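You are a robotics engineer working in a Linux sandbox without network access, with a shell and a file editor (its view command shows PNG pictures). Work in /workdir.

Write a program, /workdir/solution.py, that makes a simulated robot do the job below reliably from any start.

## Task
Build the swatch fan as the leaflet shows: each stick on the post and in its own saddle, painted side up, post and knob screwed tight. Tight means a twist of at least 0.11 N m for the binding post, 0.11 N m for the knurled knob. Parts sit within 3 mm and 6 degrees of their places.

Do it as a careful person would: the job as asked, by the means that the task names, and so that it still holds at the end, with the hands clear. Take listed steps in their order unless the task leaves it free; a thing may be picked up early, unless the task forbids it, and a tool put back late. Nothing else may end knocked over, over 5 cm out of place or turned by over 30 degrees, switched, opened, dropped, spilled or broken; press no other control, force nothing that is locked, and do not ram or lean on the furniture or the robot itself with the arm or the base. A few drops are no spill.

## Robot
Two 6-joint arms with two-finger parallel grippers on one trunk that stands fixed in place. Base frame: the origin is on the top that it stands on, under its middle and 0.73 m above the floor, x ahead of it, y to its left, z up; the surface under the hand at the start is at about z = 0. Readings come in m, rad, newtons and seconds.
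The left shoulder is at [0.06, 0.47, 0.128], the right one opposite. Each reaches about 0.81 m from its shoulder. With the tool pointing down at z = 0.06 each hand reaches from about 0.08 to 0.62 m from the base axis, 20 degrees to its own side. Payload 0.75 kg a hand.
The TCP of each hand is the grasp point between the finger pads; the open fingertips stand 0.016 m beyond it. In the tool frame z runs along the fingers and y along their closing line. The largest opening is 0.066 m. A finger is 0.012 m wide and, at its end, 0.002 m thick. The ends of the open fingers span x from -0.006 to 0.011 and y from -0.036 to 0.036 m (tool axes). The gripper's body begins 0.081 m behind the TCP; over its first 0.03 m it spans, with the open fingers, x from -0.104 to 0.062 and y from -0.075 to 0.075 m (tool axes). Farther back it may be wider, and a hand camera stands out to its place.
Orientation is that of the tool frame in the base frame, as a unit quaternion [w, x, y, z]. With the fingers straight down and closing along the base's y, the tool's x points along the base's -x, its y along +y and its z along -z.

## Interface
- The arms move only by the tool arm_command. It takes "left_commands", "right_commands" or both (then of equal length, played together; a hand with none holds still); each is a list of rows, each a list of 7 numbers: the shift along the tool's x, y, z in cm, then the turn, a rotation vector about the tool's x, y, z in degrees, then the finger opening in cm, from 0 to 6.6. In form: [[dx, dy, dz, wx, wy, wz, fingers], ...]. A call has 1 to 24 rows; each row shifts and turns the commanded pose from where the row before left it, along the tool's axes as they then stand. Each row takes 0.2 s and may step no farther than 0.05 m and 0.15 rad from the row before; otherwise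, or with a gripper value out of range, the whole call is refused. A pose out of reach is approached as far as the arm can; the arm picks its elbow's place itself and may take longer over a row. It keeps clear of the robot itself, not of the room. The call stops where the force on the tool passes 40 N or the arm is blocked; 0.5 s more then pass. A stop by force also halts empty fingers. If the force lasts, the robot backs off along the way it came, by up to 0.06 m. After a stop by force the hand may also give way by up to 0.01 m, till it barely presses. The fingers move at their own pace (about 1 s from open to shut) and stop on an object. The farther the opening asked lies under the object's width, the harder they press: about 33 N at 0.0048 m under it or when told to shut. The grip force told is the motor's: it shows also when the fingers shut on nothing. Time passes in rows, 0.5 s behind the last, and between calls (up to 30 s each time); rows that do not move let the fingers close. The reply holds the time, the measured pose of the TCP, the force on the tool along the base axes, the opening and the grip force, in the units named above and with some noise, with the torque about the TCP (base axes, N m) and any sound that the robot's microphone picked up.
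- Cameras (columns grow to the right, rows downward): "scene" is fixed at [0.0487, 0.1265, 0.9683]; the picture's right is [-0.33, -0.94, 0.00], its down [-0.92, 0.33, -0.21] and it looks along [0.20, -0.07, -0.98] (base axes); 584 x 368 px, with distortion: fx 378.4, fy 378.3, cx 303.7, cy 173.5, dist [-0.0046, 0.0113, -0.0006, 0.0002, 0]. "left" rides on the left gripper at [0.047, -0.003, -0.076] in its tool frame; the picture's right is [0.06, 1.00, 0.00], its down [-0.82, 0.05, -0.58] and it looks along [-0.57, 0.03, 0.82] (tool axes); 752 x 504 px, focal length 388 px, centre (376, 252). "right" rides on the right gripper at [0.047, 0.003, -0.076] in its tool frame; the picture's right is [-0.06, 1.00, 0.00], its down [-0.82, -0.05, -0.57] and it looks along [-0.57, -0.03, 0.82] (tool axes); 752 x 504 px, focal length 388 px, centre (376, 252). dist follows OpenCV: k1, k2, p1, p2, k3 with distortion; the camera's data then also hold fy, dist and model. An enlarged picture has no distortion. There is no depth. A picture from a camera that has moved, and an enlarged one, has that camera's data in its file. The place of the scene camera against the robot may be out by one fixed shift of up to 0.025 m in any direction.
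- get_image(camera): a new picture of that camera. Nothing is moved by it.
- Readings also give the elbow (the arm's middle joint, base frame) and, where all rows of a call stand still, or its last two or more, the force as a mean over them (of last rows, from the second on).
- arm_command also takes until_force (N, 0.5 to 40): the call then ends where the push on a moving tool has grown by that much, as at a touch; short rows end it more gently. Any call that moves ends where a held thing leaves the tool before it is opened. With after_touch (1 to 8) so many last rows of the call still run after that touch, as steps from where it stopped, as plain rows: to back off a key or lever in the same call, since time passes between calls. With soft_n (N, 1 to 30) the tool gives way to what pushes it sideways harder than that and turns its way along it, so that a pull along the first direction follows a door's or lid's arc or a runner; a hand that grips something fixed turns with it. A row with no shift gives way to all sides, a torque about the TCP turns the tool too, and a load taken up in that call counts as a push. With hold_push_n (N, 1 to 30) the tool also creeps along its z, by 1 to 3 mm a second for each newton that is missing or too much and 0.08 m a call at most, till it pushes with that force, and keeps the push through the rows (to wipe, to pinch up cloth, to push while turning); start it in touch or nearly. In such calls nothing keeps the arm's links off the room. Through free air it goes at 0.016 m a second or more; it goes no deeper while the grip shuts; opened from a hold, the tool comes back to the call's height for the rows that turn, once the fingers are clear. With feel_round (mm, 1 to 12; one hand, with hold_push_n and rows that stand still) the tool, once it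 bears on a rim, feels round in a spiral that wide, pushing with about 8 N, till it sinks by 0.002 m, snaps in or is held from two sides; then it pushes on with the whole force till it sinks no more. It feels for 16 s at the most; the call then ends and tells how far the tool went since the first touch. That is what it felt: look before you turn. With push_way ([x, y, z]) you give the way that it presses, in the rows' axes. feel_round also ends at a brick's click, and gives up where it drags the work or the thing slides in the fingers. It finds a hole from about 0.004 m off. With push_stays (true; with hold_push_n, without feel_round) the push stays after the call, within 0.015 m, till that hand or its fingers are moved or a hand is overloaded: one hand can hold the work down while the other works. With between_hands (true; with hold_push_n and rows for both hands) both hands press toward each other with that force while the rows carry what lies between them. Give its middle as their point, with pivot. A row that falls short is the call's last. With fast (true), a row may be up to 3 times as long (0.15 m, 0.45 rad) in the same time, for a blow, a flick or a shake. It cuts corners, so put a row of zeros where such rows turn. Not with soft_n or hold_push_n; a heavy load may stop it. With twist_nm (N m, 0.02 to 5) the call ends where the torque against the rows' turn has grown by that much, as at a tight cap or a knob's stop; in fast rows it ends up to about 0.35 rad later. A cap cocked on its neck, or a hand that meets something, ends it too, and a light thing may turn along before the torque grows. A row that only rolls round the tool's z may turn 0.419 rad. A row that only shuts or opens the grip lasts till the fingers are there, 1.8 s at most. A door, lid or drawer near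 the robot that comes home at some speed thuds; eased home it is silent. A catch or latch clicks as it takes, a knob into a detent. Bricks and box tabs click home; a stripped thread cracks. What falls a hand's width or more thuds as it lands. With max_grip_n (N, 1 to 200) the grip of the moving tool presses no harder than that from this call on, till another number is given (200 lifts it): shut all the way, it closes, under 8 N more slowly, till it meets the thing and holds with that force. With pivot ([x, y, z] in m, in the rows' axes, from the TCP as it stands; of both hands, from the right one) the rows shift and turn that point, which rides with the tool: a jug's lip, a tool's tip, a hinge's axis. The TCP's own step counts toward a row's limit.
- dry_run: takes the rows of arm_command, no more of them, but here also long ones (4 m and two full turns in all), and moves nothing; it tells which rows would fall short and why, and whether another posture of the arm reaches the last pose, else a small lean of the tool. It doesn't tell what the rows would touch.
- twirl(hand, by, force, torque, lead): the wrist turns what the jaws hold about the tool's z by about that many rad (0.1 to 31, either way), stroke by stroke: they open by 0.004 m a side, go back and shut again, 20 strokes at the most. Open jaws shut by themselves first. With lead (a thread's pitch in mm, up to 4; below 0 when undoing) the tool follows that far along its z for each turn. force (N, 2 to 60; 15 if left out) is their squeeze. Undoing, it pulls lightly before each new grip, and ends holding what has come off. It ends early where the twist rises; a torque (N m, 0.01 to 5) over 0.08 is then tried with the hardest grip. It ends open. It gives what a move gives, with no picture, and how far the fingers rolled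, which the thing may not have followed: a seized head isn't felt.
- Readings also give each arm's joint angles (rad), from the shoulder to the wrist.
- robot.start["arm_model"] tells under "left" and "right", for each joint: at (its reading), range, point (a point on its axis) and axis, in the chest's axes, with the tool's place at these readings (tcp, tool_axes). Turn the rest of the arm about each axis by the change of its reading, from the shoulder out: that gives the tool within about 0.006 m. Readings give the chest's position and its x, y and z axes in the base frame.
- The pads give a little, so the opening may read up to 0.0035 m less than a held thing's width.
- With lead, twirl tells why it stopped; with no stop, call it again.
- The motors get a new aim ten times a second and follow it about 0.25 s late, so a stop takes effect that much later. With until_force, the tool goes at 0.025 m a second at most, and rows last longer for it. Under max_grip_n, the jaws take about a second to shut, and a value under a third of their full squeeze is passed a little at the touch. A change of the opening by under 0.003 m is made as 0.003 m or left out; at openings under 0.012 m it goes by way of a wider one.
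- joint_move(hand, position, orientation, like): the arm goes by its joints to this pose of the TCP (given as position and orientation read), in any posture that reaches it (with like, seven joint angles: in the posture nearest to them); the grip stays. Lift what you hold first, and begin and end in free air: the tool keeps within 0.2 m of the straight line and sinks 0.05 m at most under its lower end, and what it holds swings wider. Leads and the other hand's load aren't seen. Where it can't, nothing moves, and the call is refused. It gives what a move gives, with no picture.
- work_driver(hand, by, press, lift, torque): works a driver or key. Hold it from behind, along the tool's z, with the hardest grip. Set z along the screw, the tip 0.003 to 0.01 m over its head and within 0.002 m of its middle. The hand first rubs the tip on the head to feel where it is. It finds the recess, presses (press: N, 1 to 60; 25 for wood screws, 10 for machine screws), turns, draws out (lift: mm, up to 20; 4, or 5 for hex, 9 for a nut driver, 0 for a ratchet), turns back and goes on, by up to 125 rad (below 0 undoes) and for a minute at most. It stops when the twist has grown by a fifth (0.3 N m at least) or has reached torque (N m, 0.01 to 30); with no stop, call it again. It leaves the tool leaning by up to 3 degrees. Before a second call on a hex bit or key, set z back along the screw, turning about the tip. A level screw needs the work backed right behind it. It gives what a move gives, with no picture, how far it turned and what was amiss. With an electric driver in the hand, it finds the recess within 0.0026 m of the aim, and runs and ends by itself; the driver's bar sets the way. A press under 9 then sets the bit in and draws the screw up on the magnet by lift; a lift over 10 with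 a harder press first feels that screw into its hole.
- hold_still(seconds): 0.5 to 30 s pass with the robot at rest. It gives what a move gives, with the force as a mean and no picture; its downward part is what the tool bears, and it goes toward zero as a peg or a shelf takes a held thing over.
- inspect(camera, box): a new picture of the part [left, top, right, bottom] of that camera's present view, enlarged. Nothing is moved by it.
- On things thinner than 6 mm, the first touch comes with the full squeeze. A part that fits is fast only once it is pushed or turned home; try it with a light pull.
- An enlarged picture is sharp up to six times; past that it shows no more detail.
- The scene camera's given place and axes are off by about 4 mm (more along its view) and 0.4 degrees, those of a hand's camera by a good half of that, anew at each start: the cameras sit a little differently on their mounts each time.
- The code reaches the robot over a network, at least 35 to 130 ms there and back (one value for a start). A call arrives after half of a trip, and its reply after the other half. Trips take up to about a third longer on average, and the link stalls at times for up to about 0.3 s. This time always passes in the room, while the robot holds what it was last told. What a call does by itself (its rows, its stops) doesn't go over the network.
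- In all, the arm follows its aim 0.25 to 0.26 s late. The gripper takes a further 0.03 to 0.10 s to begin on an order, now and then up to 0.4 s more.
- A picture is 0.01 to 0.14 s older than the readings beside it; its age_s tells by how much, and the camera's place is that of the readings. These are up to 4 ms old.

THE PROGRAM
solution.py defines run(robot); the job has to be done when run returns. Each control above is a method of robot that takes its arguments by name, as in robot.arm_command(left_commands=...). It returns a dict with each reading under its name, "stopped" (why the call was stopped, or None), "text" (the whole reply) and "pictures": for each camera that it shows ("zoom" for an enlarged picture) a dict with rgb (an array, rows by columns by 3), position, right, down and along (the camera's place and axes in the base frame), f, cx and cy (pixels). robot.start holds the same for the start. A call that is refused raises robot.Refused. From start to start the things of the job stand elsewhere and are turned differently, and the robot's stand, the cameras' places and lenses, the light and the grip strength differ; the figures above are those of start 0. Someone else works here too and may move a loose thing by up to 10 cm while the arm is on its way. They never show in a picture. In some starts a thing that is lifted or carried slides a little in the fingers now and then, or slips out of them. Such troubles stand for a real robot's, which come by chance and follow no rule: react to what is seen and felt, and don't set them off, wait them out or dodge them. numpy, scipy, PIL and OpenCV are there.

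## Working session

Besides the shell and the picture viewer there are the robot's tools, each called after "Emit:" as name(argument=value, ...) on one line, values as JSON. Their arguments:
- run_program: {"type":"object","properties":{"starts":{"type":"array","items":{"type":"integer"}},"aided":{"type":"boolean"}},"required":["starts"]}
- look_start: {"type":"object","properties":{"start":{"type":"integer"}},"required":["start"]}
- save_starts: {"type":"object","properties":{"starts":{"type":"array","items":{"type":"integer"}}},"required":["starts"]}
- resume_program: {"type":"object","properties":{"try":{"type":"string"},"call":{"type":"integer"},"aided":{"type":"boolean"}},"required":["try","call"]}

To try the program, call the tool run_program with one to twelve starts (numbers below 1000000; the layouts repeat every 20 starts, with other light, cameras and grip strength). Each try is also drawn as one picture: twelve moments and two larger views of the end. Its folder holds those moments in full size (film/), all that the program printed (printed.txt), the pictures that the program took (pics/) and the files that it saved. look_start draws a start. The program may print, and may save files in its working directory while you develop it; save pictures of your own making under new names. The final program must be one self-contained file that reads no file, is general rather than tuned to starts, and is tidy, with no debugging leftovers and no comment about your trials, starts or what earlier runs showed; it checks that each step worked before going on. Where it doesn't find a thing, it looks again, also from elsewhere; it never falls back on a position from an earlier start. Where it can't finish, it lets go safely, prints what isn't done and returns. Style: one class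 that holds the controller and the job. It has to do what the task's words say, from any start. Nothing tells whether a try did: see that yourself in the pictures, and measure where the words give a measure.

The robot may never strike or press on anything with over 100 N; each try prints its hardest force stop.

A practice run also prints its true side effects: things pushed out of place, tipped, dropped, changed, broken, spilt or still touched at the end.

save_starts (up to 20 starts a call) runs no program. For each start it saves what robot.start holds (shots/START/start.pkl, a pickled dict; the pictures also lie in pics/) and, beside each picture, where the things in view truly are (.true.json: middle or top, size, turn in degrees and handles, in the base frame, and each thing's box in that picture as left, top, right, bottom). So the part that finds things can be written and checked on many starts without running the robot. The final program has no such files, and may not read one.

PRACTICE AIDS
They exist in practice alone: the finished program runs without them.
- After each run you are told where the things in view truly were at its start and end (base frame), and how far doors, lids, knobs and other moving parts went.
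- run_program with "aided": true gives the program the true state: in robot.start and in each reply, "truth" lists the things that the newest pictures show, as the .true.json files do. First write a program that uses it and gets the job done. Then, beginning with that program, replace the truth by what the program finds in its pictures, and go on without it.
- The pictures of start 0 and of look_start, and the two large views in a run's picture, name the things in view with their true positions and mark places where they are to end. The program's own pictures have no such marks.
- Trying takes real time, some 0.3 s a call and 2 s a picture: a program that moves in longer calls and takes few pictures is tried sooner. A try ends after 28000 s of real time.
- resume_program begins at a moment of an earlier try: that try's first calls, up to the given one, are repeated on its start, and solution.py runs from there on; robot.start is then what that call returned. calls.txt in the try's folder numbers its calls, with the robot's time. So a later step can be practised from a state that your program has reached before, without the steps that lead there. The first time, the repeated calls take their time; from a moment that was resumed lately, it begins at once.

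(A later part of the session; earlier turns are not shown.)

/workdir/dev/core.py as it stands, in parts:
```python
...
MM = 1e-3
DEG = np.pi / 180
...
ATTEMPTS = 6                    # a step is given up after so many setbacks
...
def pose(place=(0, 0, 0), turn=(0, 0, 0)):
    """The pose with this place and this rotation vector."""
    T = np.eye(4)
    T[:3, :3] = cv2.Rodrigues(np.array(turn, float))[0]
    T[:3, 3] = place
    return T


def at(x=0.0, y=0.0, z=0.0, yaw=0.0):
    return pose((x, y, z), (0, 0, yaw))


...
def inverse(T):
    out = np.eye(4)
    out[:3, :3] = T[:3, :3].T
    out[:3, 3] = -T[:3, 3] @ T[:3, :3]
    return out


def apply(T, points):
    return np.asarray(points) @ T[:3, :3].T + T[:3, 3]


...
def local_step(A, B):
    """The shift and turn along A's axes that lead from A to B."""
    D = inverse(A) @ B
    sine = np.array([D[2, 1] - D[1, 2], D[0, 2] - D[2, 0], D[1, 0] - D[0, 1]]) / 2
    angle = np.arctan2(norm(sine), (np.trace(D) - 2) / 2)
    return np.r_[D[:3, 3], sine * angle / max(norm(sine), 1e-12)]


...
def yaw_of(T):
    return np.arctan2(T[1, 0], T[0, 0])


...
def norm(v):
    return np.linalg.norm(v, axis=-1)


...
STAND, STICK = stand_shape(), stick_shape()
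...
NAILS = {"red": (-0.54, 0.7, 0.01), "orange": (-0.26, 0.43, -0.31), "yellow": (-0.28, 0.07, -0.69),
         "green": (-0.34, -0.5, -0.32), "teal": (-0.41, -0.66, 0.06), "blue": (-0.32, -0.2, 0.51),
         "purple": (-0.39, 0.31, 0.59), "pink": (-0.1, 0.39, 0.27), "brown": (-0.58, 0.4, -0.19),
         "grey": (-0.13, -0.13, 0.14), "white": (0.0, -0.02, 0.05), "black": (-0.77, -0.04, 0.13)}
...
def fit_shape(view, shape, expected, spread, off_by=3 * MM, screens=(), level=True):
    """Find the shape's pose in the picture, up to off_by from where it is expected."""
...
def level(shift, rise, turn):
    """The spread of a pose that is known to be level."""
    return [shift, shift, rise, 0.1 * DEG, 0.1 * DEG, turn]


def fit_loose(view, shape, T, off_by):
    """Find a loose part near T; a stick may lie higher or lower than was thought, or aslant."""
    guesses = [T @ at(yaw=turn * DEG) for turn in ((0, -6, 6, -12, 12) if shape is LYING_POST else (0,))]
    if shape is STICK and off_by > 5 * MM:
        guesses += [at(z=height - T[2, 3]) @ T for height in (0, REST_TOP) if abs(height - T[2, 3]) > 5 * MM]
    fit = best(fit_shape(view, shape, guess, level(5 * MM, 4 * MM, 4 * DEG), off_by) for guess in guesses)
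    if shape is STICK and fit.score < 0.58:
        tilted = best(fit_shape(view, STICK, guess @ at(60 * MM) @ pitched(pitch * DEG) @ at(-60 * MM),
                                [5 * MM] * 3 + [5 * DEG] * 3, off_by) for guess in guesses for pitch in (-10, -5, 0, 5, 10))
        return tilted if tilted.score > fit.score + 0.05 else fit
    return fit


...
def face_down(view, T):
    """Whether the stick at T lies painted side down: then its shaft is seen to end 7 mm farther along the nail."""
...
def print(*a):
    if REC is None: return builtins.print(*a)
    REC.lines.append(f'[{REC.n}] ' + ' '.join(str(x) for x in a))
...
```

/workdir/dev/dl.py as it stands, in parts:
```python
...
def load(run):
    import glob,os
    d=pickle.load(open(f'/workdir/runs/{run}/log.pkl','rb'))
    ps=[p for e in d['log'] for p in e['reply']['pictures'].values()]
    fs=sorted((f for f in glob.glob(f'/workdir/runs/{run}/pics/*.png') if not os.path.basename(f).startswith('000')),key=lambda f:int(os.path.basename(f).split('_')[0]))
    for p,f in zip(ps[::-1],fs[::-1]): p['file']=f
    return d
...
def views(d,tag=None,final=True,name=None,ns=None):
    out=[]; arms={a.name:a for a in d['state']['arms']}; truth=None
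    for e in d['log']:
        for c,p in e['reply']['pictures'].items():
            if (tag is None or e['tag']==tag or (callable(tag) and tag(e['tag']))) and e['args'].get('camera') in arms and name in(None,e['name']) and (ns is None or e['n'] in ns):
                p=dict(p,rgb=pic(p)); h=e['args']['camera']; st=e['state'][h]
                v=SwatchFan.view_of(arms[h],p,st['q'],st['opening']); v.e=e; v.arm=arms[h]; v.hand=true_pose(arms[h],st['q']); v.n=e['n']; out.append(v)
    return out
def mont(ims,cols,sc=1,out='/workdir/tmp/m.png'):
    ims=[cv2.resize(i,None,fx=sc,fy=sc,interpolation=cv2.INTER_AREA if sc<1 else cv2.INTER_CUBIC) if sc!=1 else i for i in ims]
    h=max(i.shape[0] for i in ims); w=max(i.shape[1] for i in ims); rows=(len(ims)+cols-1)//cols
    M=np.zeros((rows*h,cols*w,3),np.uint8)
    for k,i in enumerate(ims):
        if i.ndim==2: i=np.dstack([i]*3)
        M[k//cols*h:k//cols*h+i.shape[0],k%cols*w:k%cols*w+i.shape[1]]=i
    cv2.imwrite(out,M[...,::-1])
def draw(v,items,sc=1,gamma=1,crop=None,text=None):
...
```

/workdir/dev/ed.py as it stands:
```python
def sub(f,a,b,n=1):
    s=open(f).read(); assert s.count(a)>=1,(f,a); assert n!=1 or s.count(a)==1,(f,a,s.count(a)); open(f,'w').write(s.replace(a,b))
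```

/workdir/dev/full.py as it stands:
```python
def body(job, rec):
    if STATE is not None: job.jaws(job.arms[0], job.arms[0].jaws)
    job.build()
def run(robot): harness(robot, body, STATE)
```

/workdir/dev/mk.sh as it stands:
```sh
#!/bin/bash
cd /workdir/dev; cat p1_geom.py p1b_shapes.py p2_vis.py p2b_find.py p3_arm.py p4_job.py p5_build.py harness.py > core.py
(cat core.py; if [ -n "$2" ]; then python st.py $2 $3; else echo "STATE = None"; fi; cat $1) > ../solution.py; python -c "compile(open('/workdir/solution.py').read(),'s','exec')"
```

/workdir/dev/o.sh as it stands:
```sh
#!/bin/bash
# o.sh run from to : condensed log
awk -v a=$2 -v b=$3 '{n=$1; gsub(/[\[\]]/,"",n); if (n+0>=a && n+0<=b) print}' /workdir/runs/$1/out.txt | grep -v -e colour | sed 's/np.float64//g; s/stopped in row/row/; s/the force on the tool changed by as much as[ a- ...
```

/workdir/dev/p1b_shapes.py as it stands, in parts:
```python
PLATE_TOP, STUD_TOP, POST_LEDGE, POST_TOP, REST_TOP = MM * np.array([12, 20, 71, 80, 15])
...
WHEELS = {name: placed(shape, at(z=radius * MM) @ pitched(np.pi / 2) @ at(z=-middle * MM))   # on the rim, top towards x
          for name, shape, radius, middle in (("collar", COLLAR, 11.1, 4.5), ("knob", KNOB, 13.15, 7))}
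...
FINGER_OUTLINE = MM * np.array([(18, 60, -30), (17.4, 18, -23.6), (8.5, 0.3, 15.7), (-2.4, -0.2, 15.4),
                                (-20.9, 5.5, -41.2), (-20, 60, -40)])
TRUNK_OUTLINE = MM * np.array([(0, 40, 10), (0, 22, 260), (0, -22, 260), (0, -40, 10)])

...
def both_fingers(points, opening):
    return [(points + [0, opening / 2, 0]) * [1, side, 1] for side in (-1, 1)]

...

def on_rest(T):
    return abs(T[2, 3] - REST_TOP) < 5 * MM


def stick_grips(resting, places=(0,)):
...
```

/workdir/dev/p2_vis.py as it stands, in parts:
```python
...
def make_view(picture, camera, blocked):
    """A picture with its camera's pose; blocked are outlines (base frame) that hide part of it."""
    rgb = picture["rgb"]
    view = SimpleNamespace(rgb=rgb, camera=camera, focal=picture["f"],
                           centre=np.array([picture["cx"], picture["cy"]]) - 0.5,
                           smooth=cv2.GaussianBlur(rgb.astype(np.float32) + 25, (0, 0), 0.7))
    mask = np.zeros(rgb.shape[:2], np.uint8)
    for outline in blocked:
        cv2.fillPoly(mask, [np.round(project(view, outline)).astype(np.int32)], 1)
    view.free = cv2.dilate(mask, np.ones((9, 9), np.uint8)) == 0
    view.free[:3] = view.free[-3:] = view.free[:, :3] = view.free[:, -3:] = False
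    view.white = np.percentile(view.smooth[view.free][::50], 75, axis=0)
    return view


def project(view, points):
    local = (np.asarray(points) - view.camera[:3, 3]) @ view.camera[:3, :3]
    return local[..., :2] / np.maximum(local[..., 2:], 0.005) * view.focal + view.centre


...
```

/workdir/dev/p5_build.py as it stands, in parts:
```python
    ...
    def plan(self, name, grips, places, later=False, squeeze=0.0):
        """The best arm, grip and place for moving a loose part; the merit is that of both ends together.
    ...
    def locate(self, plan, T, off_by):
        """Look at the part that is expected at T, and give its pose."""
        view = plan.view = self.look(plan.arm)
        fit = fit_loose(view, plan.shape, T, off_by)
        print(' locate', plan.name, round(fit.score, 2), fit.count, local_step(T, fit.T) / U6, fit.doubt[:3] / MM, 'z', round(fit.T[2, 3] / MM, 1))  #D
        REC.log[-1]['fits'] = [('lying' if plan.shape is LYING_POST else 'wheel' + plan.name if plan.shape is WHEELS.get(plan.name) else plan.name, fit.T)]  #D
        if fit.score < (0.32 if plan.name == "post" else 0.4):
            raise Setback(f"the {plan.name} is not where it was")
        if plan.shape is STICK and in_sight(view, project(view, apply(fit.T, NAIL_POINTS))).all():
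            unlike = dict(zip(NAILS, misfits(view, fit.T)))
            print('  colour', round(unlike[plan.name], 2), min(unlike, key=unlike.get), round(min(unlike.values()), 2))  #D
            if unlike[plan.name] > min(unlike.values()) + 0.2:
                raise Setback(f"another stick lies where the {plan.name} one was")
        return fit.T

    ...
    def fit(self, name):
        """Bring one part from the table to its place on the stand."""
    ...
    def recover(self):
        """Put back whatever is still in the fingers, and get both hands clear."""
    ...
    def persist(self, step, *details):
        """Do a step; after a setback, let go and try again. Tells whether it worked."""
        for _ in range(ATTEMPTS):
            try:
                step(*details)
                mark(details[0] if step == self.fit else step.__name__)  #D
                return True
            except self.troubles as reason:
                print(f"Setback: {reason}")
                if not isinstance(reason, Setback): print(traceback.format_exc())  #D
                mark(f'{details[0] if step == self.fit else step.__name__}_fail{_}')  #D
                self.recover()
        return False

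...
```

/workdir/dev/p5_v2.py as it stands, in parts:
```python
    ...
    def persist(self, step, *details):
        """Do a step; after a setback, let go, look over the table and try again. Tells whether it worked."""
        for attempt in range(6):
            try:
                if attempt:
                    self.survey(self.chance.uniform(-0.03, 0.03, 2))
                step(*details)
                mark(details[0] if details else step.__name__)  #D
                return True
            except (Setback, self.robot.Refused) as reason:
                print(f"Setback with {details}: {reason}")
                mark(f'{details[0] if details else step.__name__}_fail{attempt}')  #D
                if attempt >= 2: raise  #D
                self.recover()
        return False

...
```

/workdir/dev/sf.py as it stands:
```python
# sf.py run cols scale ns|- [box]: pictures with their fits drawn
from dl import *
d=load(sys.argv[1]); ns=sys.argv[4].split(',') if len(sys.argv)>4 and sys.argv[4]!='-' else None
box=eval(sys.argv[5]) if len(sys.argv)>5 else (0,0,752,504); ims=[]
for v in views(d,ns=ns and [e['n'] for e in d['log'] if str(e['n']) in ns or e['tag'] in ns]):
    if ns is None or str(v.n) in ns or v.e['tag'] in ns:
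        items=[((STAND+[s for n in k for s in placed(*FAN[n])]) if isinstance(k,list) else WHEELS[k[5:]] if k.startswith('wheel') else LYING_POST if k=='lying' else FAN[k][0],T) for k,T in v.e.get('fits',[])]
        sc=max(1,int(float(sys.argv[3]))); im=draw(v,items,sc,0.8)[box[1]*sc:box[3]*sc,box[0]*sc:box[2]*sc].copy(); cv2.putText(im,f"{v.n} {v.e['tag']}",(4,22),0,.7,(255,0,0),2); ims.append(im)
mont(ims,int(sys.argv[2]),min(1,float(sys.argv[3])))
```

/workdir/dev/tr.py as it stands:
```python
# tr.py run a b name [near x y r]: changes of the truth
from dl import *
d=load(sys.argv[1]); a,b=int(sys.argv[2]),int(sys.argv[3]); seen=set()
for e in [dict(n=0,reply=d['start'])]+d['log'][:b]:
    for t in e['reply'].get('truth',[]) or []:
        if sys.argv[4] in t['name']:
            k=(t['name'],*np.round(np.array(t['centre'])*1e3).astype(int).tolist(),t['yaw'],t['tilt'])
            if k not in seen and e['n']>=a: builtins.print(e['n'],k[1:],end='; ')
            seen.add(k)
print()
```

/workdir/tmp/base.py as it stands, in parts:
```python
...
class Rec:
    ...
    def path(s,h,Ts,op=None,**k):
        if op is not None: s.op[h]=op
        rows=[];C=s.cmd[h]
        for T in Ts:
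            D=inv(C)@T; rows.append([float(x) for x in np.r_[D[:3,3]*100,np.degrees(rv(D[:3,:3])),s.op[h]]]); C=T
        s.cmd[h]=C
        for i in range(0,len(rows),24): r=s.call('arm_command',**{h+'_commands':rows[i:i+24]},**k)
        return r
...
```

View /workdir/tmp/m.png

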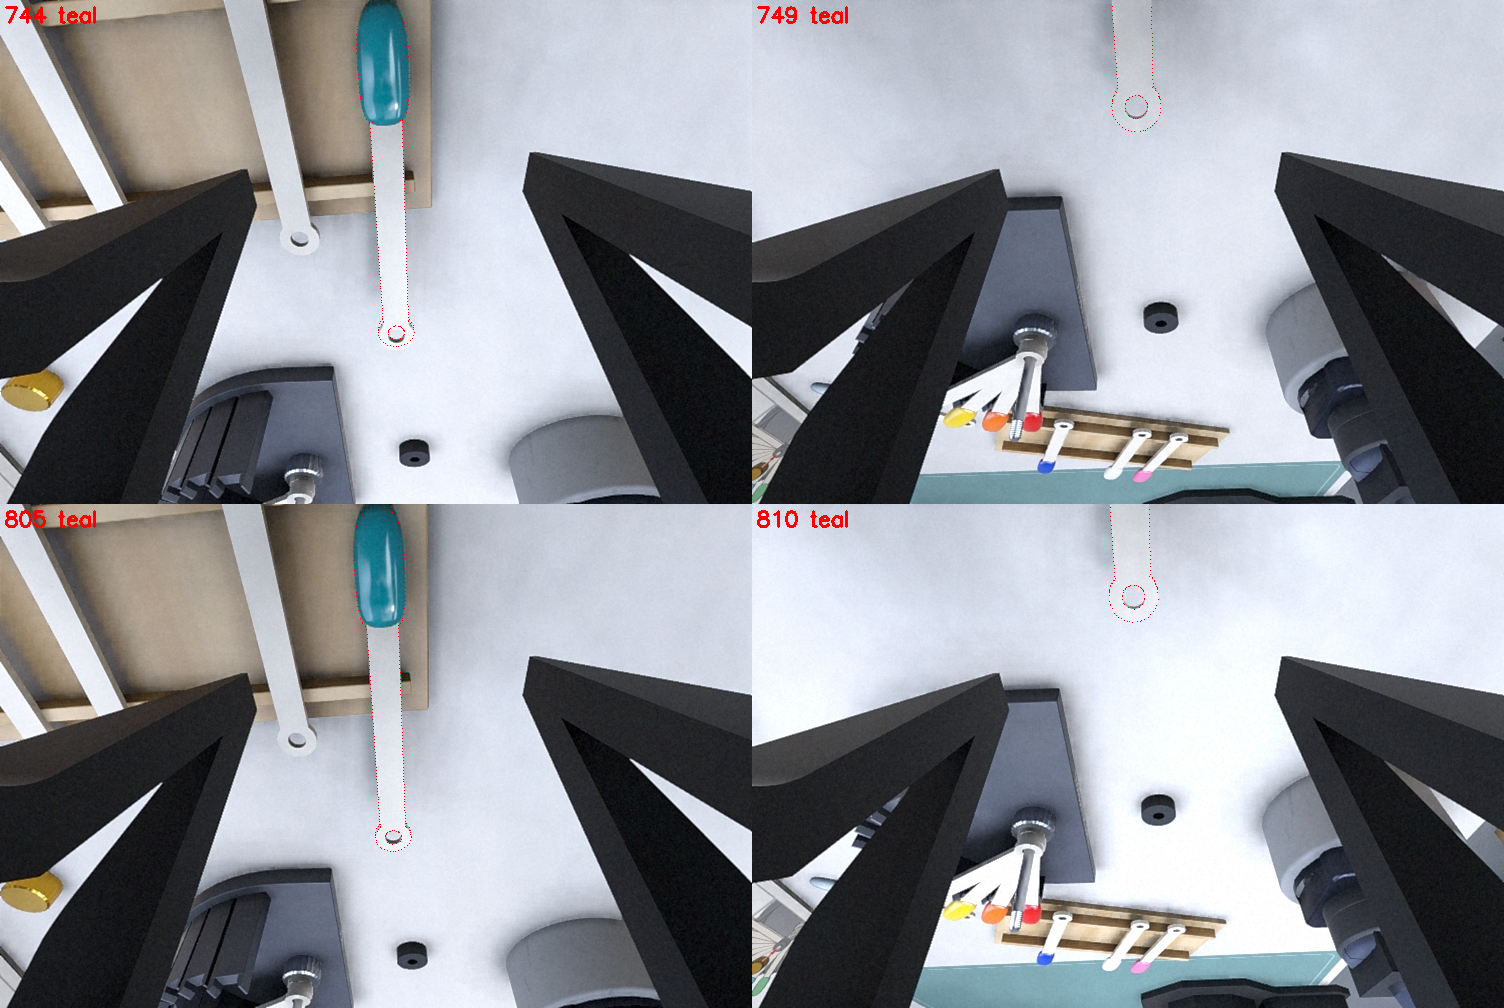

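```bash
cd /workdir/runs; grep -h -B1 "is not where it was" 03[2-9]_start*/out.txt 04*_start*/out.txt | grep locate | awk '{print $3,$4,$5}' | sort -k2 -n | tr '\n' ';'; echo; grep -h " locate " 03[2-9]_start*/out.txt 04*_start*/out.txt | awk '$3!="post" && $4>=0.4 && $4<0.52 {print $3,$4,$5}' | sort -k2 -n | tr '\n' ';'
```

```text
collar 0.0 123;collar 0.0 93;collar 0.0 97;collar 0.0 97;grey 0.0 318;knob 0.0 118;knob 0.0 140;knob 0.0 144;knob 0.0 145;post 0.06 232;red 0.07 175;yellow 0.1 242;yellow 0.12 218;yellow 0.12 224;purple 0.14 259;yellow 0.14 218;grey 0.15 271;black 0.16 270;collar 0.16 102;grey 0.17 248;white 0.17 264;white 0.17 269;white 0.17 274;white 0.17 355;grey 0.21 240;yellow 0.21 255;white 0.22 188;white 0.22 244;blue 0.26 285;knob 0.31 141;teal 0.31 88;teal 0.31 91;knob 0.32 135;white 0.33 244;white 0.34 341;teal 0.35 91;teal 0.36 95;teal 0.38 87;post 0.4 289;yellow 0.4 285;
yellow 0.4 285;white 0.46 305;yellow 0.5 264;
```

```bash
cd /workdir/dev; python - <<'E'
from ed import sub
sub('p1b_shapes.py','''def on_rest(T):
    return abs(T[2, 3] - REST_TOP) < 5 * MM
''','''def on_rest(T):
    """Whether a stick's ring juts out over its rest, level or tipped up."""
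    return abs(T[2, 3] - REST_TOP) < 5 * MM or T[2, 3] > REST_TOP and T[2, 0] < -5 * DEG
''')
sub('p1b_shapes.py','TRUNK_OUTLINE = MM * np.array([(0, 40, 10), (0, 22, 260), (0, -22, 260), (0, -40, 10)])',
 'TRUNK_OUTLINE = MM * np.vstack([np.linspace((0, 40, 10), (0, 22, 260)), np.linspace((0, -22, 260), (0, -40, 10))])')
sub('p2_vis.py','''        cv2.fillPoly(mask, [np.round(project(view, outline)).astype(np.int32)], 1)
''','''        ahead = outline[apply(inverse(camera), outline)[:, 2] > 10 * MM]
        if len(ahead):
            cv2.fillPoly(mask, [np.round(project(view, ahead)).astype(np.int32)], 1)
''')
sub('p5_build.py','if fit.score < (0.32 if plan.name == "post" else 0.4):','if fit.score < (0.4 if plan.name in WHEELS else 0.3):')
sub('p5_build.py','''        """Do a step; after a setback, let go and try again. Tells whether it worked."""
        for _ in range(ATTEMPTS):''','''        """Do a step; after a setback, let go and try again, after a second one another way. Tells whether it worked."""
        for attempt in range(ATTEMPTS):''')
sub('p5_build.py','''_fail{_}')  #D
                self.recover()''','''_fail{attempt}')  #D
                for arm in self.arms if attempt else ():
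                    arm.snags.append(arm.hand)
                self.recover()''')
E
./mk.sh full.py; python - <<'E'
from dl import *
d=load('042_start406'); vs=views(d,ns=[557,559])
a=vs[0].arm; print(apply(inverse(a.mount),np.vstack(both_fingers(FINGER_OUTLINE,0.066)))[:,2].min())
ims=[]
for v in vs:
    im=v.rgb.copy(); im[~v.free]=im[~v.free]//2+np.array([100,0,0],np.uint8); ims.append(im)
mont(ims,2,1)
E
cat st.py
```

```text
0.05043123050474079
"""st.py run [mark] -> prints STATE line"""
import sys,pickle,zlib,base64
d=pickle.load(open(f'/workdir/runs/{sys.argv[1]}/log.pkl','rb'))
if len(sys.argv)>2: n,s=d['marks'][sys.argv[2]]
else: n,s=len(d['log']),pickle.dumps(d['state'])
sys.stderr.write(f'call {n}\n')
print('STATE =',repr(base64.b64encode(zlib.compress(s)).decode()))
```

View /workdir/tmp/m.png

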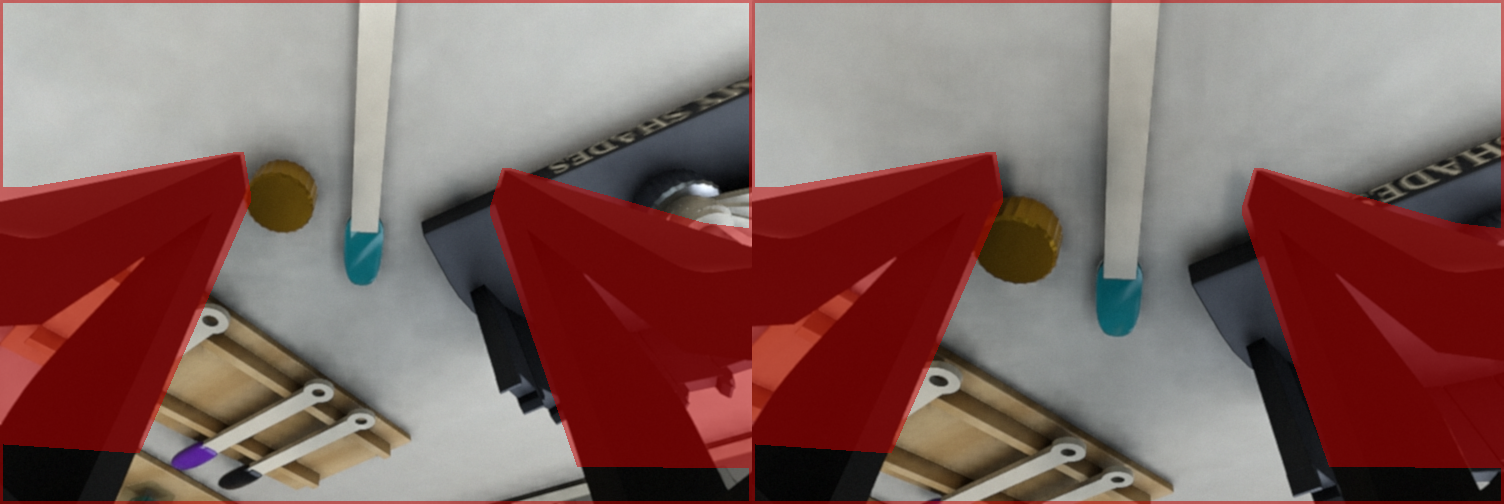

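```bash
cd /workdir/dev; ./mk.sh full.py 042_start406 teal_fail0
```

```text
call 491
```

Emit:
resume_program(try="042_start406", call=491, aided=true)

```text
start 406: the program ran to its end; ended at 1675 s after 656 calls; force stops 0; side effects: none; picture: runs/043_start406/film.png
truly, at the start (base frame, m): swatch stick middle [0.201, -0.225, 0.018], turned -80.0 degrees; swatch stick middle [0.211, 0.254, 0.018], turned 90.0 degrees; swatch stick middle [0.305, -0.207, 0.018], turned -80.0 degrees; swatch stick middle [0.106, 0.253, 0.018], turned 90.0 degrees; swatch stick middle [0.13, -0.237, 0.018], turned -82.0 degrees; swatch stick middle [0.245, 0.255, 0.018], turned 91.0 degrees; swatch stick middle [0.234, -0.219, 0.018], turned -82.0 degrees; swatch stick middle [0.14, 0.253, 0.018], turned 91.0 degrees; swatch stick middle [0.166, -0.231, 0.018], turned -81.0 degrees; swatch stick middle [0.279, 0.255, 0.018], turned 92.0 degrees; swatch stick middle [0.174, 0.254, 0.018], turned 92.0 degrees; swatch stick middle [0.269, -0.213, 0.018], turned -81.0 degrees; spacer collar middle [0.334, -0.004, 0.005], turned 18.0 degrees; binding post middle [0.354, 0.344, 0.009], turned -67.0 degrees; knurled knob middle [0.126, -0.11, 0.007], turned -10.0 degrees; leaflet middle [0.533, -0.076, 0.133], turned -85.0 degrees
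truly, at the end (base frame, m): swatch stick middle [0.208, 0.072, 0.027], turned 78.0 degrees; swatch stick middle [0.221, 0.069, 0.03], turned 64.0 degrees; swatch stick middle [0.233, 0.061, 0.033], turned 50.0 degrees; swatch stick middle [0.244, 0.049, 0.036], turned 36.0 degrees; swatch stick middle [0.251, 0.036, 0.039], turned 22.0 degrees; swatch stick middle [0.254, 0.022, 0.042], turned 8.0 degrees; swatch stick middle [0.254, 0.008, 0.045], turned -6.0 degrees; swatch stick middle [0.251, -0.007, 0.048], turned -21.0 degrees; swatch stick middle [0.244, -0.02, 0.051], turned -34.0 degrees; swatch stick middle [0.234, -0.031, 0.055], turned -48.0 degrees; swatch stick middle [0.223, -0.039, 0.058], turned -63.0 degrees; swatch stick middle [0.209, -0.044, 0.061], turned -76.0 degrees; spacer collar middle [0.195, 0.014, 0.064], turned -117.0 degrees; binding post middle [0.195, 0.014, 0.046], turned 58.0 degrees; knurled knob middle [0.195, 0.014, 0.078], turned 35.0 degrees; header sign middle [0.355, -0.395, 0.064], turned -90.0 degrees
built 15 [] ['[5] another stick lies where the teal one was', '[129] the teal is not where it was'] calls 656 cpu 63 MB 297
```

```bash
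cd /workdir/dev; ./o.sh 043_start406 0 250 170 | grep -v -e sight -e " fan " | head -60; python tr.py 043_start406 0 260 stick; ./mk.sh full.py 042_start402 teal_fail0
```

```text
[1] plan teal ('right', (38.4), 'lean', 0, 'place', array([ 125., -178., 16.]), 99, 'from', 99)
[5] locate teal 0.37 47 [ -8.2 -13.48 6.39 0.5 3.33 2.35] [0.81 0.59 2.43] z 22.8
[5] Setback: another stick lies where the teal one was
[57] stock {'brown': [160.0, -171.0, 15.0, -80, 0.69], 'purple': [228.0, -160.0, 15.0, -81, 0.69], 'black': [263.0, -154.0, 15.0, -80, 0.69], 'blue': [248.0, 195.0, 15.0,
[57] plan teal ('right', (38.4), 'lean', 0, 'place', array([ 78., -36., -0.]), 57, 'from', 57)
[61] locate teal 0.7 266 [ 1.03 -1.99 2.18 -0. -0. 0.19] [0.31 0.26 0.65] z 2.0
[61] face 0.02 1.364
[61] plan teal ('right', (38.5), 'lean', 0, 'place', array([ 77., -38., 2.]), 57, 'from', 57)
[66] locate teal 0.68 265 [-0.27 0.12 0.23 -0. -0. -0.04] [0.31 0.26 0.66] z 2.2
[66] face 0.016 1.355
[66] turn left 6 [11.75 14.07 18.18 18.45 -inf -0.05 2.44 9.01]
[66] plan teal ('left', (33.7), 'lean', 0, 'place', array([349., 152., 0.]), 80, 'from', -33)
[72] locate teal 0.72 161 [ 0.93 1.67 -1.41 -0. 0. -0.25] [1.55 0.25 1.84] z 0.8
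[74] locate teal 0.73 212 [ 0.95 0.05 -0.22 0. 0. -0.03] [1.52 0.21 1.39] z 0.6
[77] stop: row 8 (left hand): force[-0.8, 9.7, -0.4] [-0.12, -0.07, 0.03] []
[79] stop: row 5 (left hand): force[-0.7, 8.6, 0.5] [-0.14, 0.1, -0.03] []
[80] table at 1.8 seen 0.6
[83] gripped teal 0.0097 [-0.3 -0.14 0.37 0.09 -0.15 -0. ]
[89] stop: row 14 (left hand): force[4.1, -4.9, 0.7] [0.19, -0.01, 0.04] []
[91] stop: row 5 (left hand): force[-0.4, 0.3, 0.4] [0.04, -0.13, 0.09] []
[92] set down [ 1.28 -0.28 3.53 -0.22 -0.44 -0.01]
[101] locate teal 0.74 153 [-2.03 -1.93 -0.29 0. -0. 0.22] [0.27 0.2 2.28] z -0.3
[103] locate teal 0.75 160 [ 0.15 0.12 0.23 -0. -0. -0.03] [0.25 0.18 1.84] z -0.1
[106] stop: row 8 (left hand): force[-3.1, 5.9, -0.1] [-0.15, -0.09, -0.01] []
[108] stop: row 8 (left hand): force[-3.7, 6.6, 1.1] [-0.1, -0.1, -0.03] []
[109] table at 2.1 seen -0.1
[112] gripped teal 0.0147 [-1.38 -2.18 -0.17 0.02 0.07 0.16]
[124] plan teal ('left', (39.2), 'lean', 0, 'place', array([375., 285., 0.]), -10, 'from', -10)
[129] locate teal 0.16 260 [-0.75 -0.16 -0.23 -0. -0. 2.07] [1.44 0.97 2.99] z -0.2
[129] Setback: the teal is not where it was
[178] stock {'black': [263.0, -155.0, 15.0, -80, 0.69], 'brown': [160.0, -171.0, 15.0, -80, 0.69], 'purple': [228.0, -161.0, 15.0, -81, 0.69], 'blue': [247.0, 195.0, 15.0
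[178] plan teal ('left', (38.5), 'lean', 0, 'place', array([377., 287., 0.]), -78, 'from', -78)
[184] locate teal 0.74 217 [ 0.42 -1.23 -0.07 -0. -0. -0.1 ] [0.3 0.16 0.81] z -0.0
[184] face 1.111 0.166
[184] plan teal ('left', (38.4), 'lean', 0, 'place', array([200., 18., 45.]), 19, 'from', -78)
[189] locate teal 0.72 238 [ 0.3 -0.22 -0.43 -0. -0. 0.07] [0.4 0.17 0.91] z -0.4
[191] locate teal 0.73 287 [ 0.12 0.29 0.38 -0. -0. -0.07] [0.39 0.16 0.75] z -0.1
[194] stop: row 7 (left hand): force[1.2, -1.3, 1.1] [-0.02, 0.05, -0.08] []
[196] stop: row 5 (left hand): force[-0.7, 0.6, 0.7] [-0.08, 0.0, -0.02] []
[197] table at 1.8 seen -0.1
[200] gripped teal 0.0147 [-1.11 -0.92 0.33 0.03 -0.09 -0.1 ]
[226] place teal 0.63 [ 0.3 -0.51 0.59 0.25 -0.02 0.08]
[226] plan blue ('left', (37.9), 'lean', 0, 'place', array([247., 195., 15.]), 1, 'from', 1)
[231] locate blue 0.62 248 [-2.47 -1.5 -3.91 -6.33 1.66 -0.47] [0.84 0.47 2.2 ] z 11.1
[231] face 0.749 1.842
[231] plan blue ('left', (30.4), 'lean', 0, 'place', array([199., 18., 45.]), 5, 'from', 90)
[236] locate blue 0.67 307 [ 1.28 0.67 5.63 0. -0.01 0.39] [0.6 0.19 1.55] z 16.6
[238] locate blue 0.63 303 [-0.75 0.14 2.03 0. -0.01 0.01] [0.51 0.17 1.11] z 18.6
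[242] gripped blue 0.0147 [-0.63 0.17 0.84 0.02 -0.07 -0.23]
0 (213, 75, 27, 75.0, 0); 0 (226, 71, 30, 61.0, 0); 0 (238, 62, 33, 47.0, 0); 0 (248, 50, 36, 33.0, 0); 0 (125, -70, 2, -34.0, 179); 0 (245, 255, 18, 91.0, 0); 0 (234, -219, 18, -82.0, 0); 0 (140, 253, 18, 91.0, 0); 0 (166, -231, 18, -81.0, 0); 0 (279, 255, 18, 92.0, 0); 0 (174, 254, 18, 92.0, 0); 0 (269, -213, 18, -81.0, 0); 2 (217, -220, 8, -81.0, 0); 84 (125, -70, 27, -34.0, 178); 85 (125, -71, 111, -34.0, 178); 86 (358, 208, 108, 80.0, 179); 86 (193, 252, 8, -89.0, 0); 87 (359, 209, 14, 80.0, 179); 88 (358, 210, 14, 80.0, 179); 89 (359, 209, 2, 80.0, 179); 90 (359, 208, 2, 80.0, 179); 91 (360, 208, 2, 80.0, 179); 112 (360, 207, 2, 78.0, 179); 113 (360, 205, 14, 77.0, 169); 114 (359, 192, 52, 76.0, 140); 115 (356, 161, 75, 63.0, 100); 116 (351, 138, 83, -93.0, 65); 117 (349, 138, 76, -94.0, 64); 118 (361, 180, 62, -88.0, 65); 119 (383, 201, 50, -66.0, 50); 120 (386, 217, 34, -74.0, 30); 121 (388, 224, 17, -77.0, 14); 122 (387, 225, 3, -78.0, 0); 200 (387, 224, 3, -78.0, 0); 201 (387, 225, 27, -78.0, 0); 202 (386, 224, 109, -77.0, 0); 203 (254, 38, 109, 20.0, 0); 204 (255, 38, 93, 20.0, 0); 205 (255, 39, 92, 20.0, 0); 206 (255, 38, 92, 20.0, 0); 207 (254, 38, 85, 19.0, 0); 208 (255, 37, 83, 19.0, 0); 209 (254, 37, 84, 19.0, 0); 211 (253, 38, 77, 19.0, 1); 213 (254, 38, 75, 19.0, 1); 214 (253, 37, 75, 19.0, 0); 215 (253, 37, 74, 19.0, 0); 219 (254, 37, 70, 19.0, 0); 221 (254, 37, 39, 19.0, 0); 243 (245, 255, 41, 90.0, 0); 244 (243, 255, 112, 90.0, 0); 245 (257, 24, 116, 5.0, 6); 246 (257, 22, 95, 5.0, 6); 247 (257, 24, 94, 5.0, 7); 248 (257, 23, 94, 5.0, 7); 249 (257, 22, 84, 5.0, 6); 250 (257, 23, 83, 5.0, 6); 251 (257, 24, 83, 5.0, 6); 253 (257, 23, 77, 5.0, 6); 254 (257, 23, 76, 5.0, 6); 255 (258, 23, 70, 5.0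, 6); 256 (258, 23, 69, 5.0, 6); 257 (248, 50, 36, 33.0, 1); 257 (254, 37, 39, 19.0, 1); 257 (257, 22, 45, 5.0, 5); 259 (256, 23, 42, 5.0, 0); call 689
```

```bash
cd /workdir/dev; python sf.py 043_start406 2 1 231,236
```

```text
(no output)
```

View /workdir/tmp/m.png

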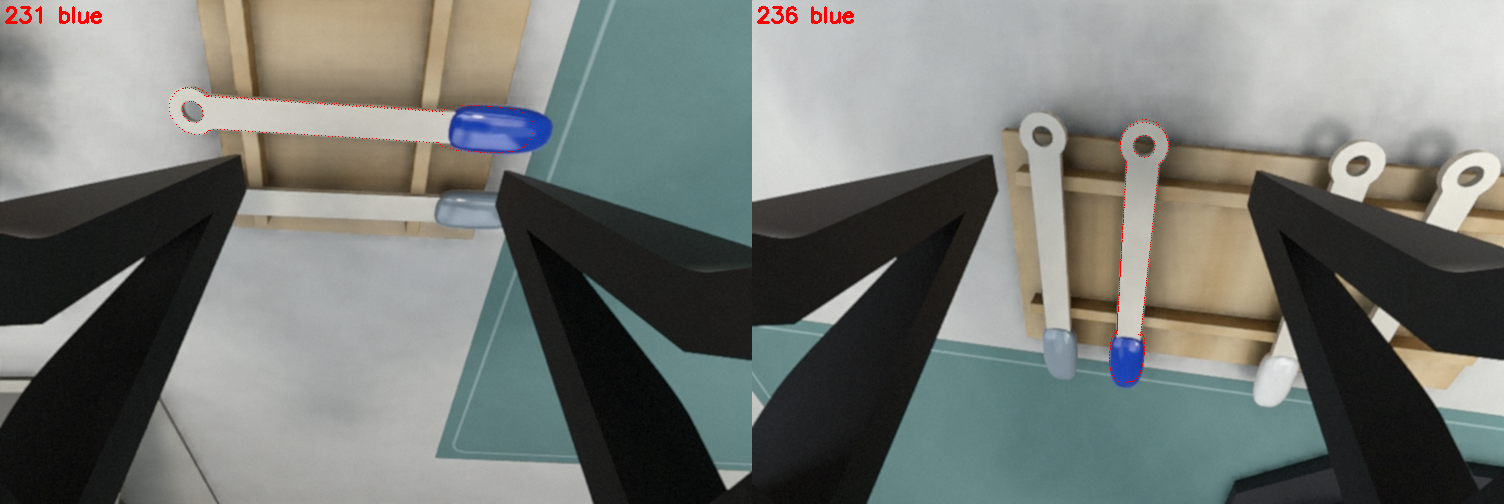

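Emit:
resume_program(try="042_start402", call=689, aided=true)

```text
start 402: the program ran to its end; ended at 1852 s after 609 calls; force stops 0; side effects: none; picture: runs/044_start402/film.png
truly, at the start (base frame, m): swatch stick middle [0.194, -0.277, 0.018], turned -90.0 degrees; swatch stick middle [0.198, 0.176, 0.018], turned 67.0 degrees; swatch stick middle [0.299, -0.278, 0.018], turned -90.0 degrees; swatch stick middle [0.1, 0.214, 0.018], turned 67.0 degrees; swatch stick middle [0.122, -0.276, 0.018], turned -92.0 degrees; swatch stick middle [0.229, 0.163, 0.018], turned 68.0 degrees; swatch stick middle [0.227, -0.277, 0.018], turned -92.0 degrees; swatch stick middle [0.132, 0.202, 0.018], turned 68.0 degrees; swatch stick middle [0.158, -0.276, 0.018], turned -91.0 degrees; swatch stick middle [0.261, 0.15, 0.018], turned 69.0 degrees; swatch stick middle [0.163, 0.189, 0.018], turned 69.0 degrees; swatch stick middle [0.263, -0.278, 0.018], turned -91.0 degrees; spacer collar middle [0.119, -0.02, 0.005], turned -75.0 degrees; binding post middle [0.281, -0.153, 0.009], turned 124.0 degrees; knurled knob middle [0.33, 0.02, 0.007], turned 18.0 degrees; leaflet middle [0.525, 0.042, 0.133], turned -99.0 degrees
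truly, at the end (base frame, m): swatch stick middle [0.21, 0.027, 0.027], turned 75.0 degrees; swatch stick middle [0.224, 0.021, 0.03], turned 60.0 degrees; swatch stick middle [0.235, 0.012, 0.033], turned 47.0 degrees; swatch stick middle [0.245, 0.0, 0.036], turned 33.0 degrees; swatch stick middle [0.251, -0.013, 0.039], turned 18.0 degrees; swatch stick middle [0.254, -0.027, 0.042], turned 4.0 degrees; swatch stick middle [0.253, -0.041, 0.045], turned -10.0 degrees; swatch stick middle [0.249, -0.055, 0.048], turned -24.0 degrees; swatch stick middle [0.242, -0.067, 0.051], turned -37.0 degrees; swatch stick middle [0.231, -0.078, 0.055], turned -51.0 degrees; swatch stick middle [0.219, -0.085, 0.058], turned -65.0 degrees; swatch stick middle [0.205, -0.089, 0.061], turned -79.0 degrees; spacer collar middle [0.194, -0.031, 0.064], turned -54.0 degrees; binding post middle [0.194, -0.031, 0.046], turned -86.0 degrees; knurled knob middle [0.194, -0.031, 0.078], turned -30.0 degrees; header sign middle [0.355, -0.445, 0.064], turned -90.0 degrees
built 15 [] ['[5] another stick lies where the teal one was'] calls 609 cpu 43 MB 290
```

```bash
cd /workdir/dev; cat > t63.py <<'E'
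from dl import *
import glob,os,re
for r in sorted(glob.glob('/workdir/runs/03[239]_start*')+glob.glob('/workdir/runs/04[0-4]_start*')):
    try: d=pickle.load(open(r+'/log.pkl','rb'))
    except Exception: continue
    cur={}; last=None
    for e in d['log']:
        tr=[t for t in e['reply'].get('truth',[]) or [] if t['name']=='swatch stick']
        f=e.get('fits')
        if f and len(f)==1 and f[0][0] in NAILS and tr:
            T=f[0][1]; mid=apply(T,(0.06,0,0.002)); t=min(tr,key=lambda t:norm(np.array(t['centre'])-mid))
            tilt=np.degrees([T[2,1],T[2,0]]); tt=min(t['tilt'],180-t['tilt'])
            if (abs(tilt).max()>2 or tt>3) and norm(np.array(t['centre'])-mid)<0.015 and last!=(f[0][0],tilt.round().tolist()):
                builtins.print(os.path.basename(r),e['n'],f[0][0],tilt.round(),t['tilt']); last=(f[0][0],tilt.round().tolist())
E
python t63.py; cd ../runs; grep -H " face " 03[2-9]_start*/out.txt 04*_start*/out.txt | awk '{r=$4/($3+1e-3); if (r>1.0 && r<12) printf "%s %.2f/%.2f=%.1f; ", substr($1,1,12),$4,$3,r}'
```

```text
032_start18 451 yellow [1. 6.] 6
039_start219 593 orange [-5. -3.] 0
040_start204 454 yellow [  0. -12.] 15
040_start204 462 yellow [  0. -14.] 15
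040_start206 949 black [ 7. -4.] 178
040_start211 542 yellow [0. 9.] 171
040_start212 443 orange [-2.  6.] 0
040_start215 604 blue [ 1. -4.] 177
040_start217 516 blue [-6. -1.] 0
042_start402 506 red [2. 4.] 9
042_start402 744 teal [ 0. -9.] 9
042_start402 805 teal [  0. -10.] 9
042_start402 925 teal [ 1. -9.] 9
042_start402 986 teal [ 0. -9.] 9
042_start415 779 black [ 6. -2.] 0
043_start406 231 blue [-6. -2.] 0
044_start402 59 teal [  1. -10.] 9
035_start106 0.09/0.05=1.6; 035_start106 0.13/0.07=1.7; 035_start106 0.26/0.05=5.5; 035_start106 0.31/0.21=1.4; 035_start106 0.41/0.04=11.1; 035_start106 0.39/0.05=7.8; 040_start206 0.03/0.02=1.3; 040_start215 0.34/0.03=11.6; 040_start217 1.94/0.52=3.7; 042_start415 2.36/0.62=3.8; 042_start415 2.32/2.25=1.0; 043_start406 1.84/0.75=2.5; 
```

```bash
cd /workdir/dev; cat > t64.py <<'E'
from dl import *
import core
core.print=lambda *a:None
ims=[]
for r,n in [('039_start219',593),('040_start212',443),('040_start217',516),('042_start415',779),('043_start406',231),('042_start402',506)]:
    d=load(r); v=views(d,ns=[n])[0]; T=v.e['fits'][0][1]; mid=apply(T,(0.06,0,0.002))
    t=min([t for t in v.e['reply']['truth'] if t['name']=='swatch stick'],key=lambda t:norm(np.array(t['centre'])-mid))
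    G=at(*t['centre'][:2],t['centre'][2]-0.0026,t['yaw']*DEG)@at(-0.06)
    builtins.print(r,[l for l in open(f'/workdir/runs/{r}/out.txt') if l.startswith(f'[{n}]') and 'locate' in l][0].strip())
    for off in (3*MM,15*MM):
        f=fit_shape(v,STICK,G,level(5*MM,4*MM,4*DEG),off); builtins.print('   from truth',round(f.score,2),local_step(G,f.T)/U,face_down(v,f.T))
    f2=fit_shape(v,STICK,f.T,level(5*MM,4*MM,4*DEG),3*MM); builtins.print('   again',round(f2.score,2),local_step(G,f2.T)/U,face_down(v,f2.T))
    ims.append(draw(v,[(STICK,f.T),(STICK,T)],2,0.8,crop=(850,330),text=r))
mont(ims,2,0.9)
E
python t64.py
```

```text
039_start219 [593]  locate orange 0.58 267 [-2.21  0.93 11.55 -4.69  2.73 -0.96] [0.77 0.48 1.87] z 11.9
   from truth 0.1 [ 2.16  2.17 -1.43 -0.   -0.   -0.1 ] False
   from truth 0.67 [-0.06  6.29  1.47  0.   -0.    0.43] False
   again 0.68 [-0.06  6.31  1.53  0.   -0.    0.44] False
040_start212 [443]  locate orange 0.58 241 [-5.43  0.83 -2.2  -2.37 -5.66 -5.57] [0.9  0.65 1.78] z -2.2
   from truth 0.74 [-3.71  2.93 -0.39  0.    0.   -0.55] False
   from truth 0.74 [-3.64  2.98 -0.26  0.    0.   -0.55] False
   again 0.73 [-3.73  2.92 -0.41  0.    0.   -0.54] False
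040_start217 [516]  locate blue 0.62 256 [-3.62 -0.94 -3.76 -6.45  1.44 -0.27] [0.8  0.45 2.09] z 11.6
   from truth 0.56 [-3.74 -1.49  1.62  0.    0.   -0.38] False
   from truth 0.56 [-3.75 -1.49  1.61  0.    0.   -0.38] False
   again 0.56 [-4.07 -1.67  1.04  0.    0.   -0.37] False
042_start415 [779]  locate black 0.66 295 [ 0.5  -0.18  4.62 -0.   -0.01 -0.8 ] [0.6  0.19 1.58] z 17.9
   from truth 0.24 [ 1.95 -0.53  0.17 -0.    0.    0.87] False
   from truth 0.71 [-4.26 10.78  0.97 -0.    0.    0.89] False
   again 0.71 [-4.32 10.79  1.08 -0.    0.    0.88] False
043_start406 [231]  locate blue 0.62 248 [-2.47 -1.5  -3.91 -6.33  1.66 -0.47] [0.84 0.47 2.2 ] z 11.1
   from truth 0.57 [ 0.35 -0.11  1.01  0.    0.   -0.07] False
   from truth 0.57 [ 0.38 -0.1   1.05  0.    0.   -0.07] False
   again 0.56 [ 0.41 -0.11  1.07  0.    0.   -0.05] False
042_start402 [506]  locate red 0.66 178 [-0.91 -0.4  -2.52  1.67 -3.84  0.51] [0.52 0.35 0.76] z 12.4
   from truth 0.1 [-0.14 -0.32 -0.97  0.    0.   -0.23] False
   from truth 0.56 [-0.09 -5.   -0.56  0.   -0.   -0.68] False
   again 0.55 [-3.42 -5.04 -3.04  0.   -0.01 -0.59] False
```

View /workdir/tmp/m.png

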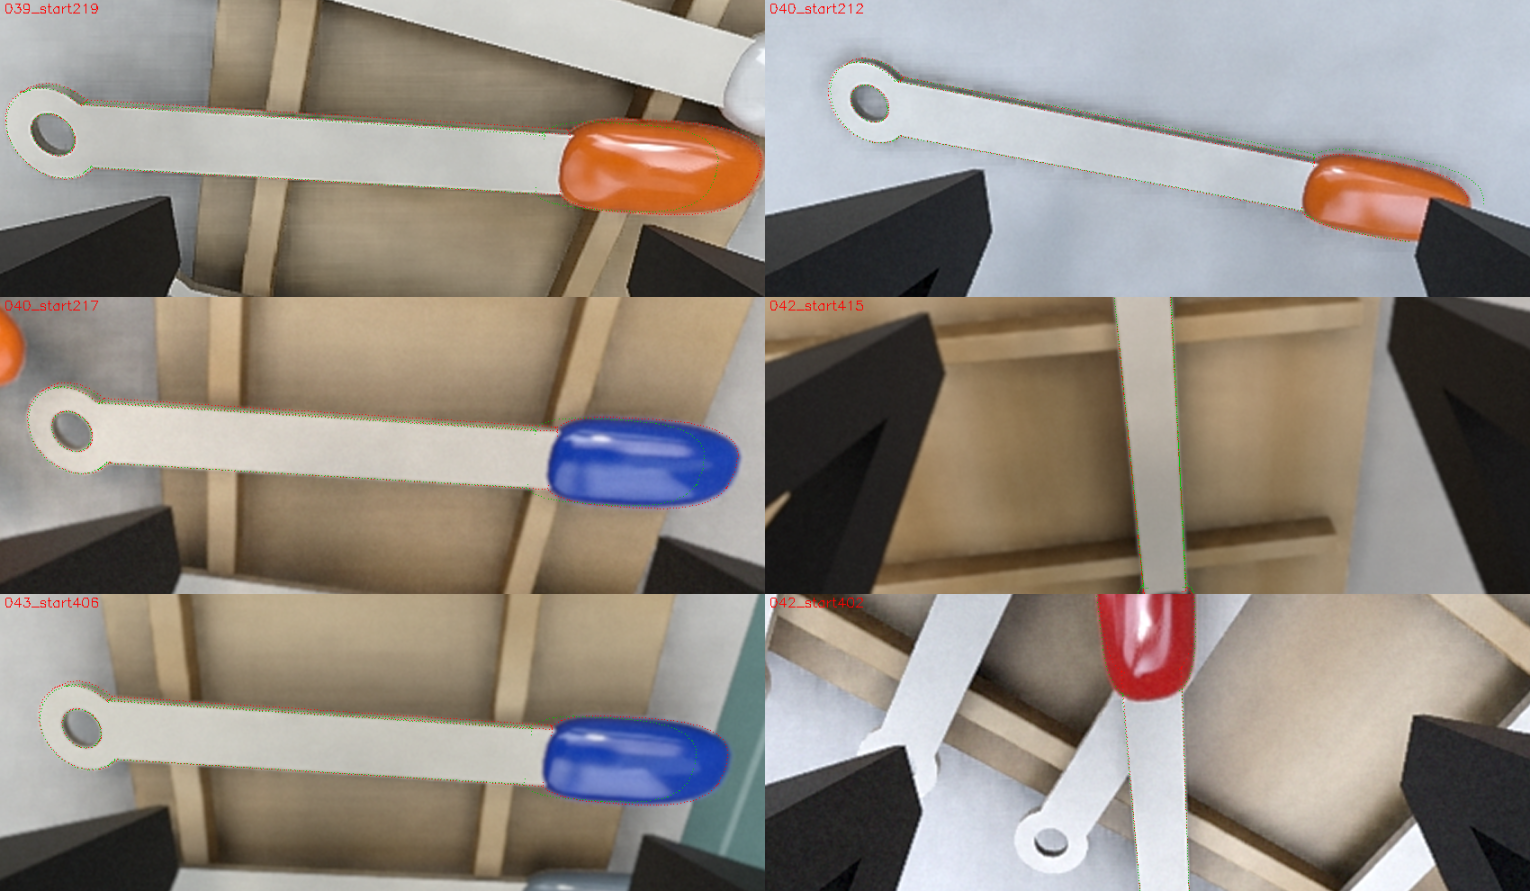

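```bash
cd /workdir/dev; python - <<'E'
from ed import sub
sub('p2b_find.py','''                                [5 * MM] * 3 + [5 * DEG] * 3, off_by) for guess in guesses for pitch in (-10, -5, 0, 5, 10))
        return tilted if tilted.score > fit.score + 0.05 else fit
''','''                                [5 * MM] * 3 + [0.7 * DEG, 5 * DEG, 5 * DEG], off_by)
                      for guess in guesses for pitch in (-10, -5, 0, 5, 10))
        flat = fit_shape(view, STICK, at(*tilted.T[:3, 3], yaw_of(tilted.T)), level(5 * MM, 4 * MM, 4 * DEG), off_by)
        for other in flat, tilted:
            fit = other if other.score > fit.score + 0.05 else fit
''')
E
./mk.sh full.py; cat > t65.py <<'E'
from dl import *
import core,re
core.print=lambda *a:None
for r,n in [('039_start219',593),('040_start212',443),('040_start217',516),('042_start415',774),('043_start406',231),('042_start402',506),('042_start402',744),('042_start402',749),('042_start402',805),('032_start18',451),('040_start204',454),('040_start206',949),('040_start211',542),('040_start215',604)]:
    d=load(r); ls=[l for l in open(f'/workdir/runs/{r}/out.txt') if ' locate ' in l and int(l[1:l.index(']')])<=n]; l=ls[-1]; n=int(l[1:l.index(']')])
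    v=views(d,ns=[n])[0]; T=v.e['fits'][0][1]
    step=np.array(re.findall(r'\[([^\]]*)\]',l)[1].split(),float)*U; G=T@inverse(pose(step[:3],step[3:]))
    mid=apply(T,(0.06,0,0.002)); t=min([t for t in v.e['reply']['truth'] if t['name']=='swatch stick'],key=lambda t:norm(np.array(t['centre'])-mid))
    f=fit_loose(v,STICK,G,15*MM)
    builtins.print(r,n,l.split()[2:4],np.degrees([T[2,1],T[2,0]]).round(),'->',round(f.score,2),np.degrees([f.T[2,1],f.T[2,0]]).round(),round(f.T[2,3]*1e3),face_down(v,f.T),'true',t['tilt'])
E
python t65.py
```

```text
039_start219 593 ['orange', '0.58'] [-5. -3.] -> 0.67 [0. 0.] 17 False true 0
040_start212 443 ['orange', '0.58'] [-2.  6.] -> 0.73 [ 0. -0.] 0 False true 0
040_start217 516 ['blue', '0.62'] [-6. -1.] -> 0.56 [ 0. -0.] 16 False true 0
042_start415 774 ['black', '0.54'] [ 7. -2.] -> 0.6 [-0. -0.] 17 False true 0
043_start406 231 ['blue', '0.62'] [-6. -2.] -> 0.56 [-0. -0.] 16 False true 0
042_start402 506 ['red', '0.66'] [2. 4.] -> 0.66 [0. 3.] 12 False true 9
042_start402 744 ['teal', '0.59'] [ 0. -9.] -> 0.59 [ 0. -9.] 25 False true 9
042_start402 749 ['teal', '0.36'] [ 0. -9.] -> 0.36 [ 0. -9.] 26 False true 9
042_start402 805 ['teal', '0.65'] [  0. -10.] -> 0.65 [-0. -9.] 26 False true 9
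032_start18 451 ['yellow', '0.74'] [1. 6.] -> 0.59 [ 0. -0.] 2 True true 6
040_start204 454 ['yellow', '0.58'] [  0. -12.] -> 0.58 [  0. -12.] 28 False true 15
040_start206 949 ['black', '0.62'] [ 7. -4.] -> 0.57 [ 0. -0.] 16 True true 178
040_start211 542 ['yellow', '0.7'] [0. 9.] -> 0.7 [0. 9.] 2 True true 171
040_start215 604 ['blue', '0.66'] [ 1. -4.] -> 0.66 [ 0. -4.] 22 True true 177
```

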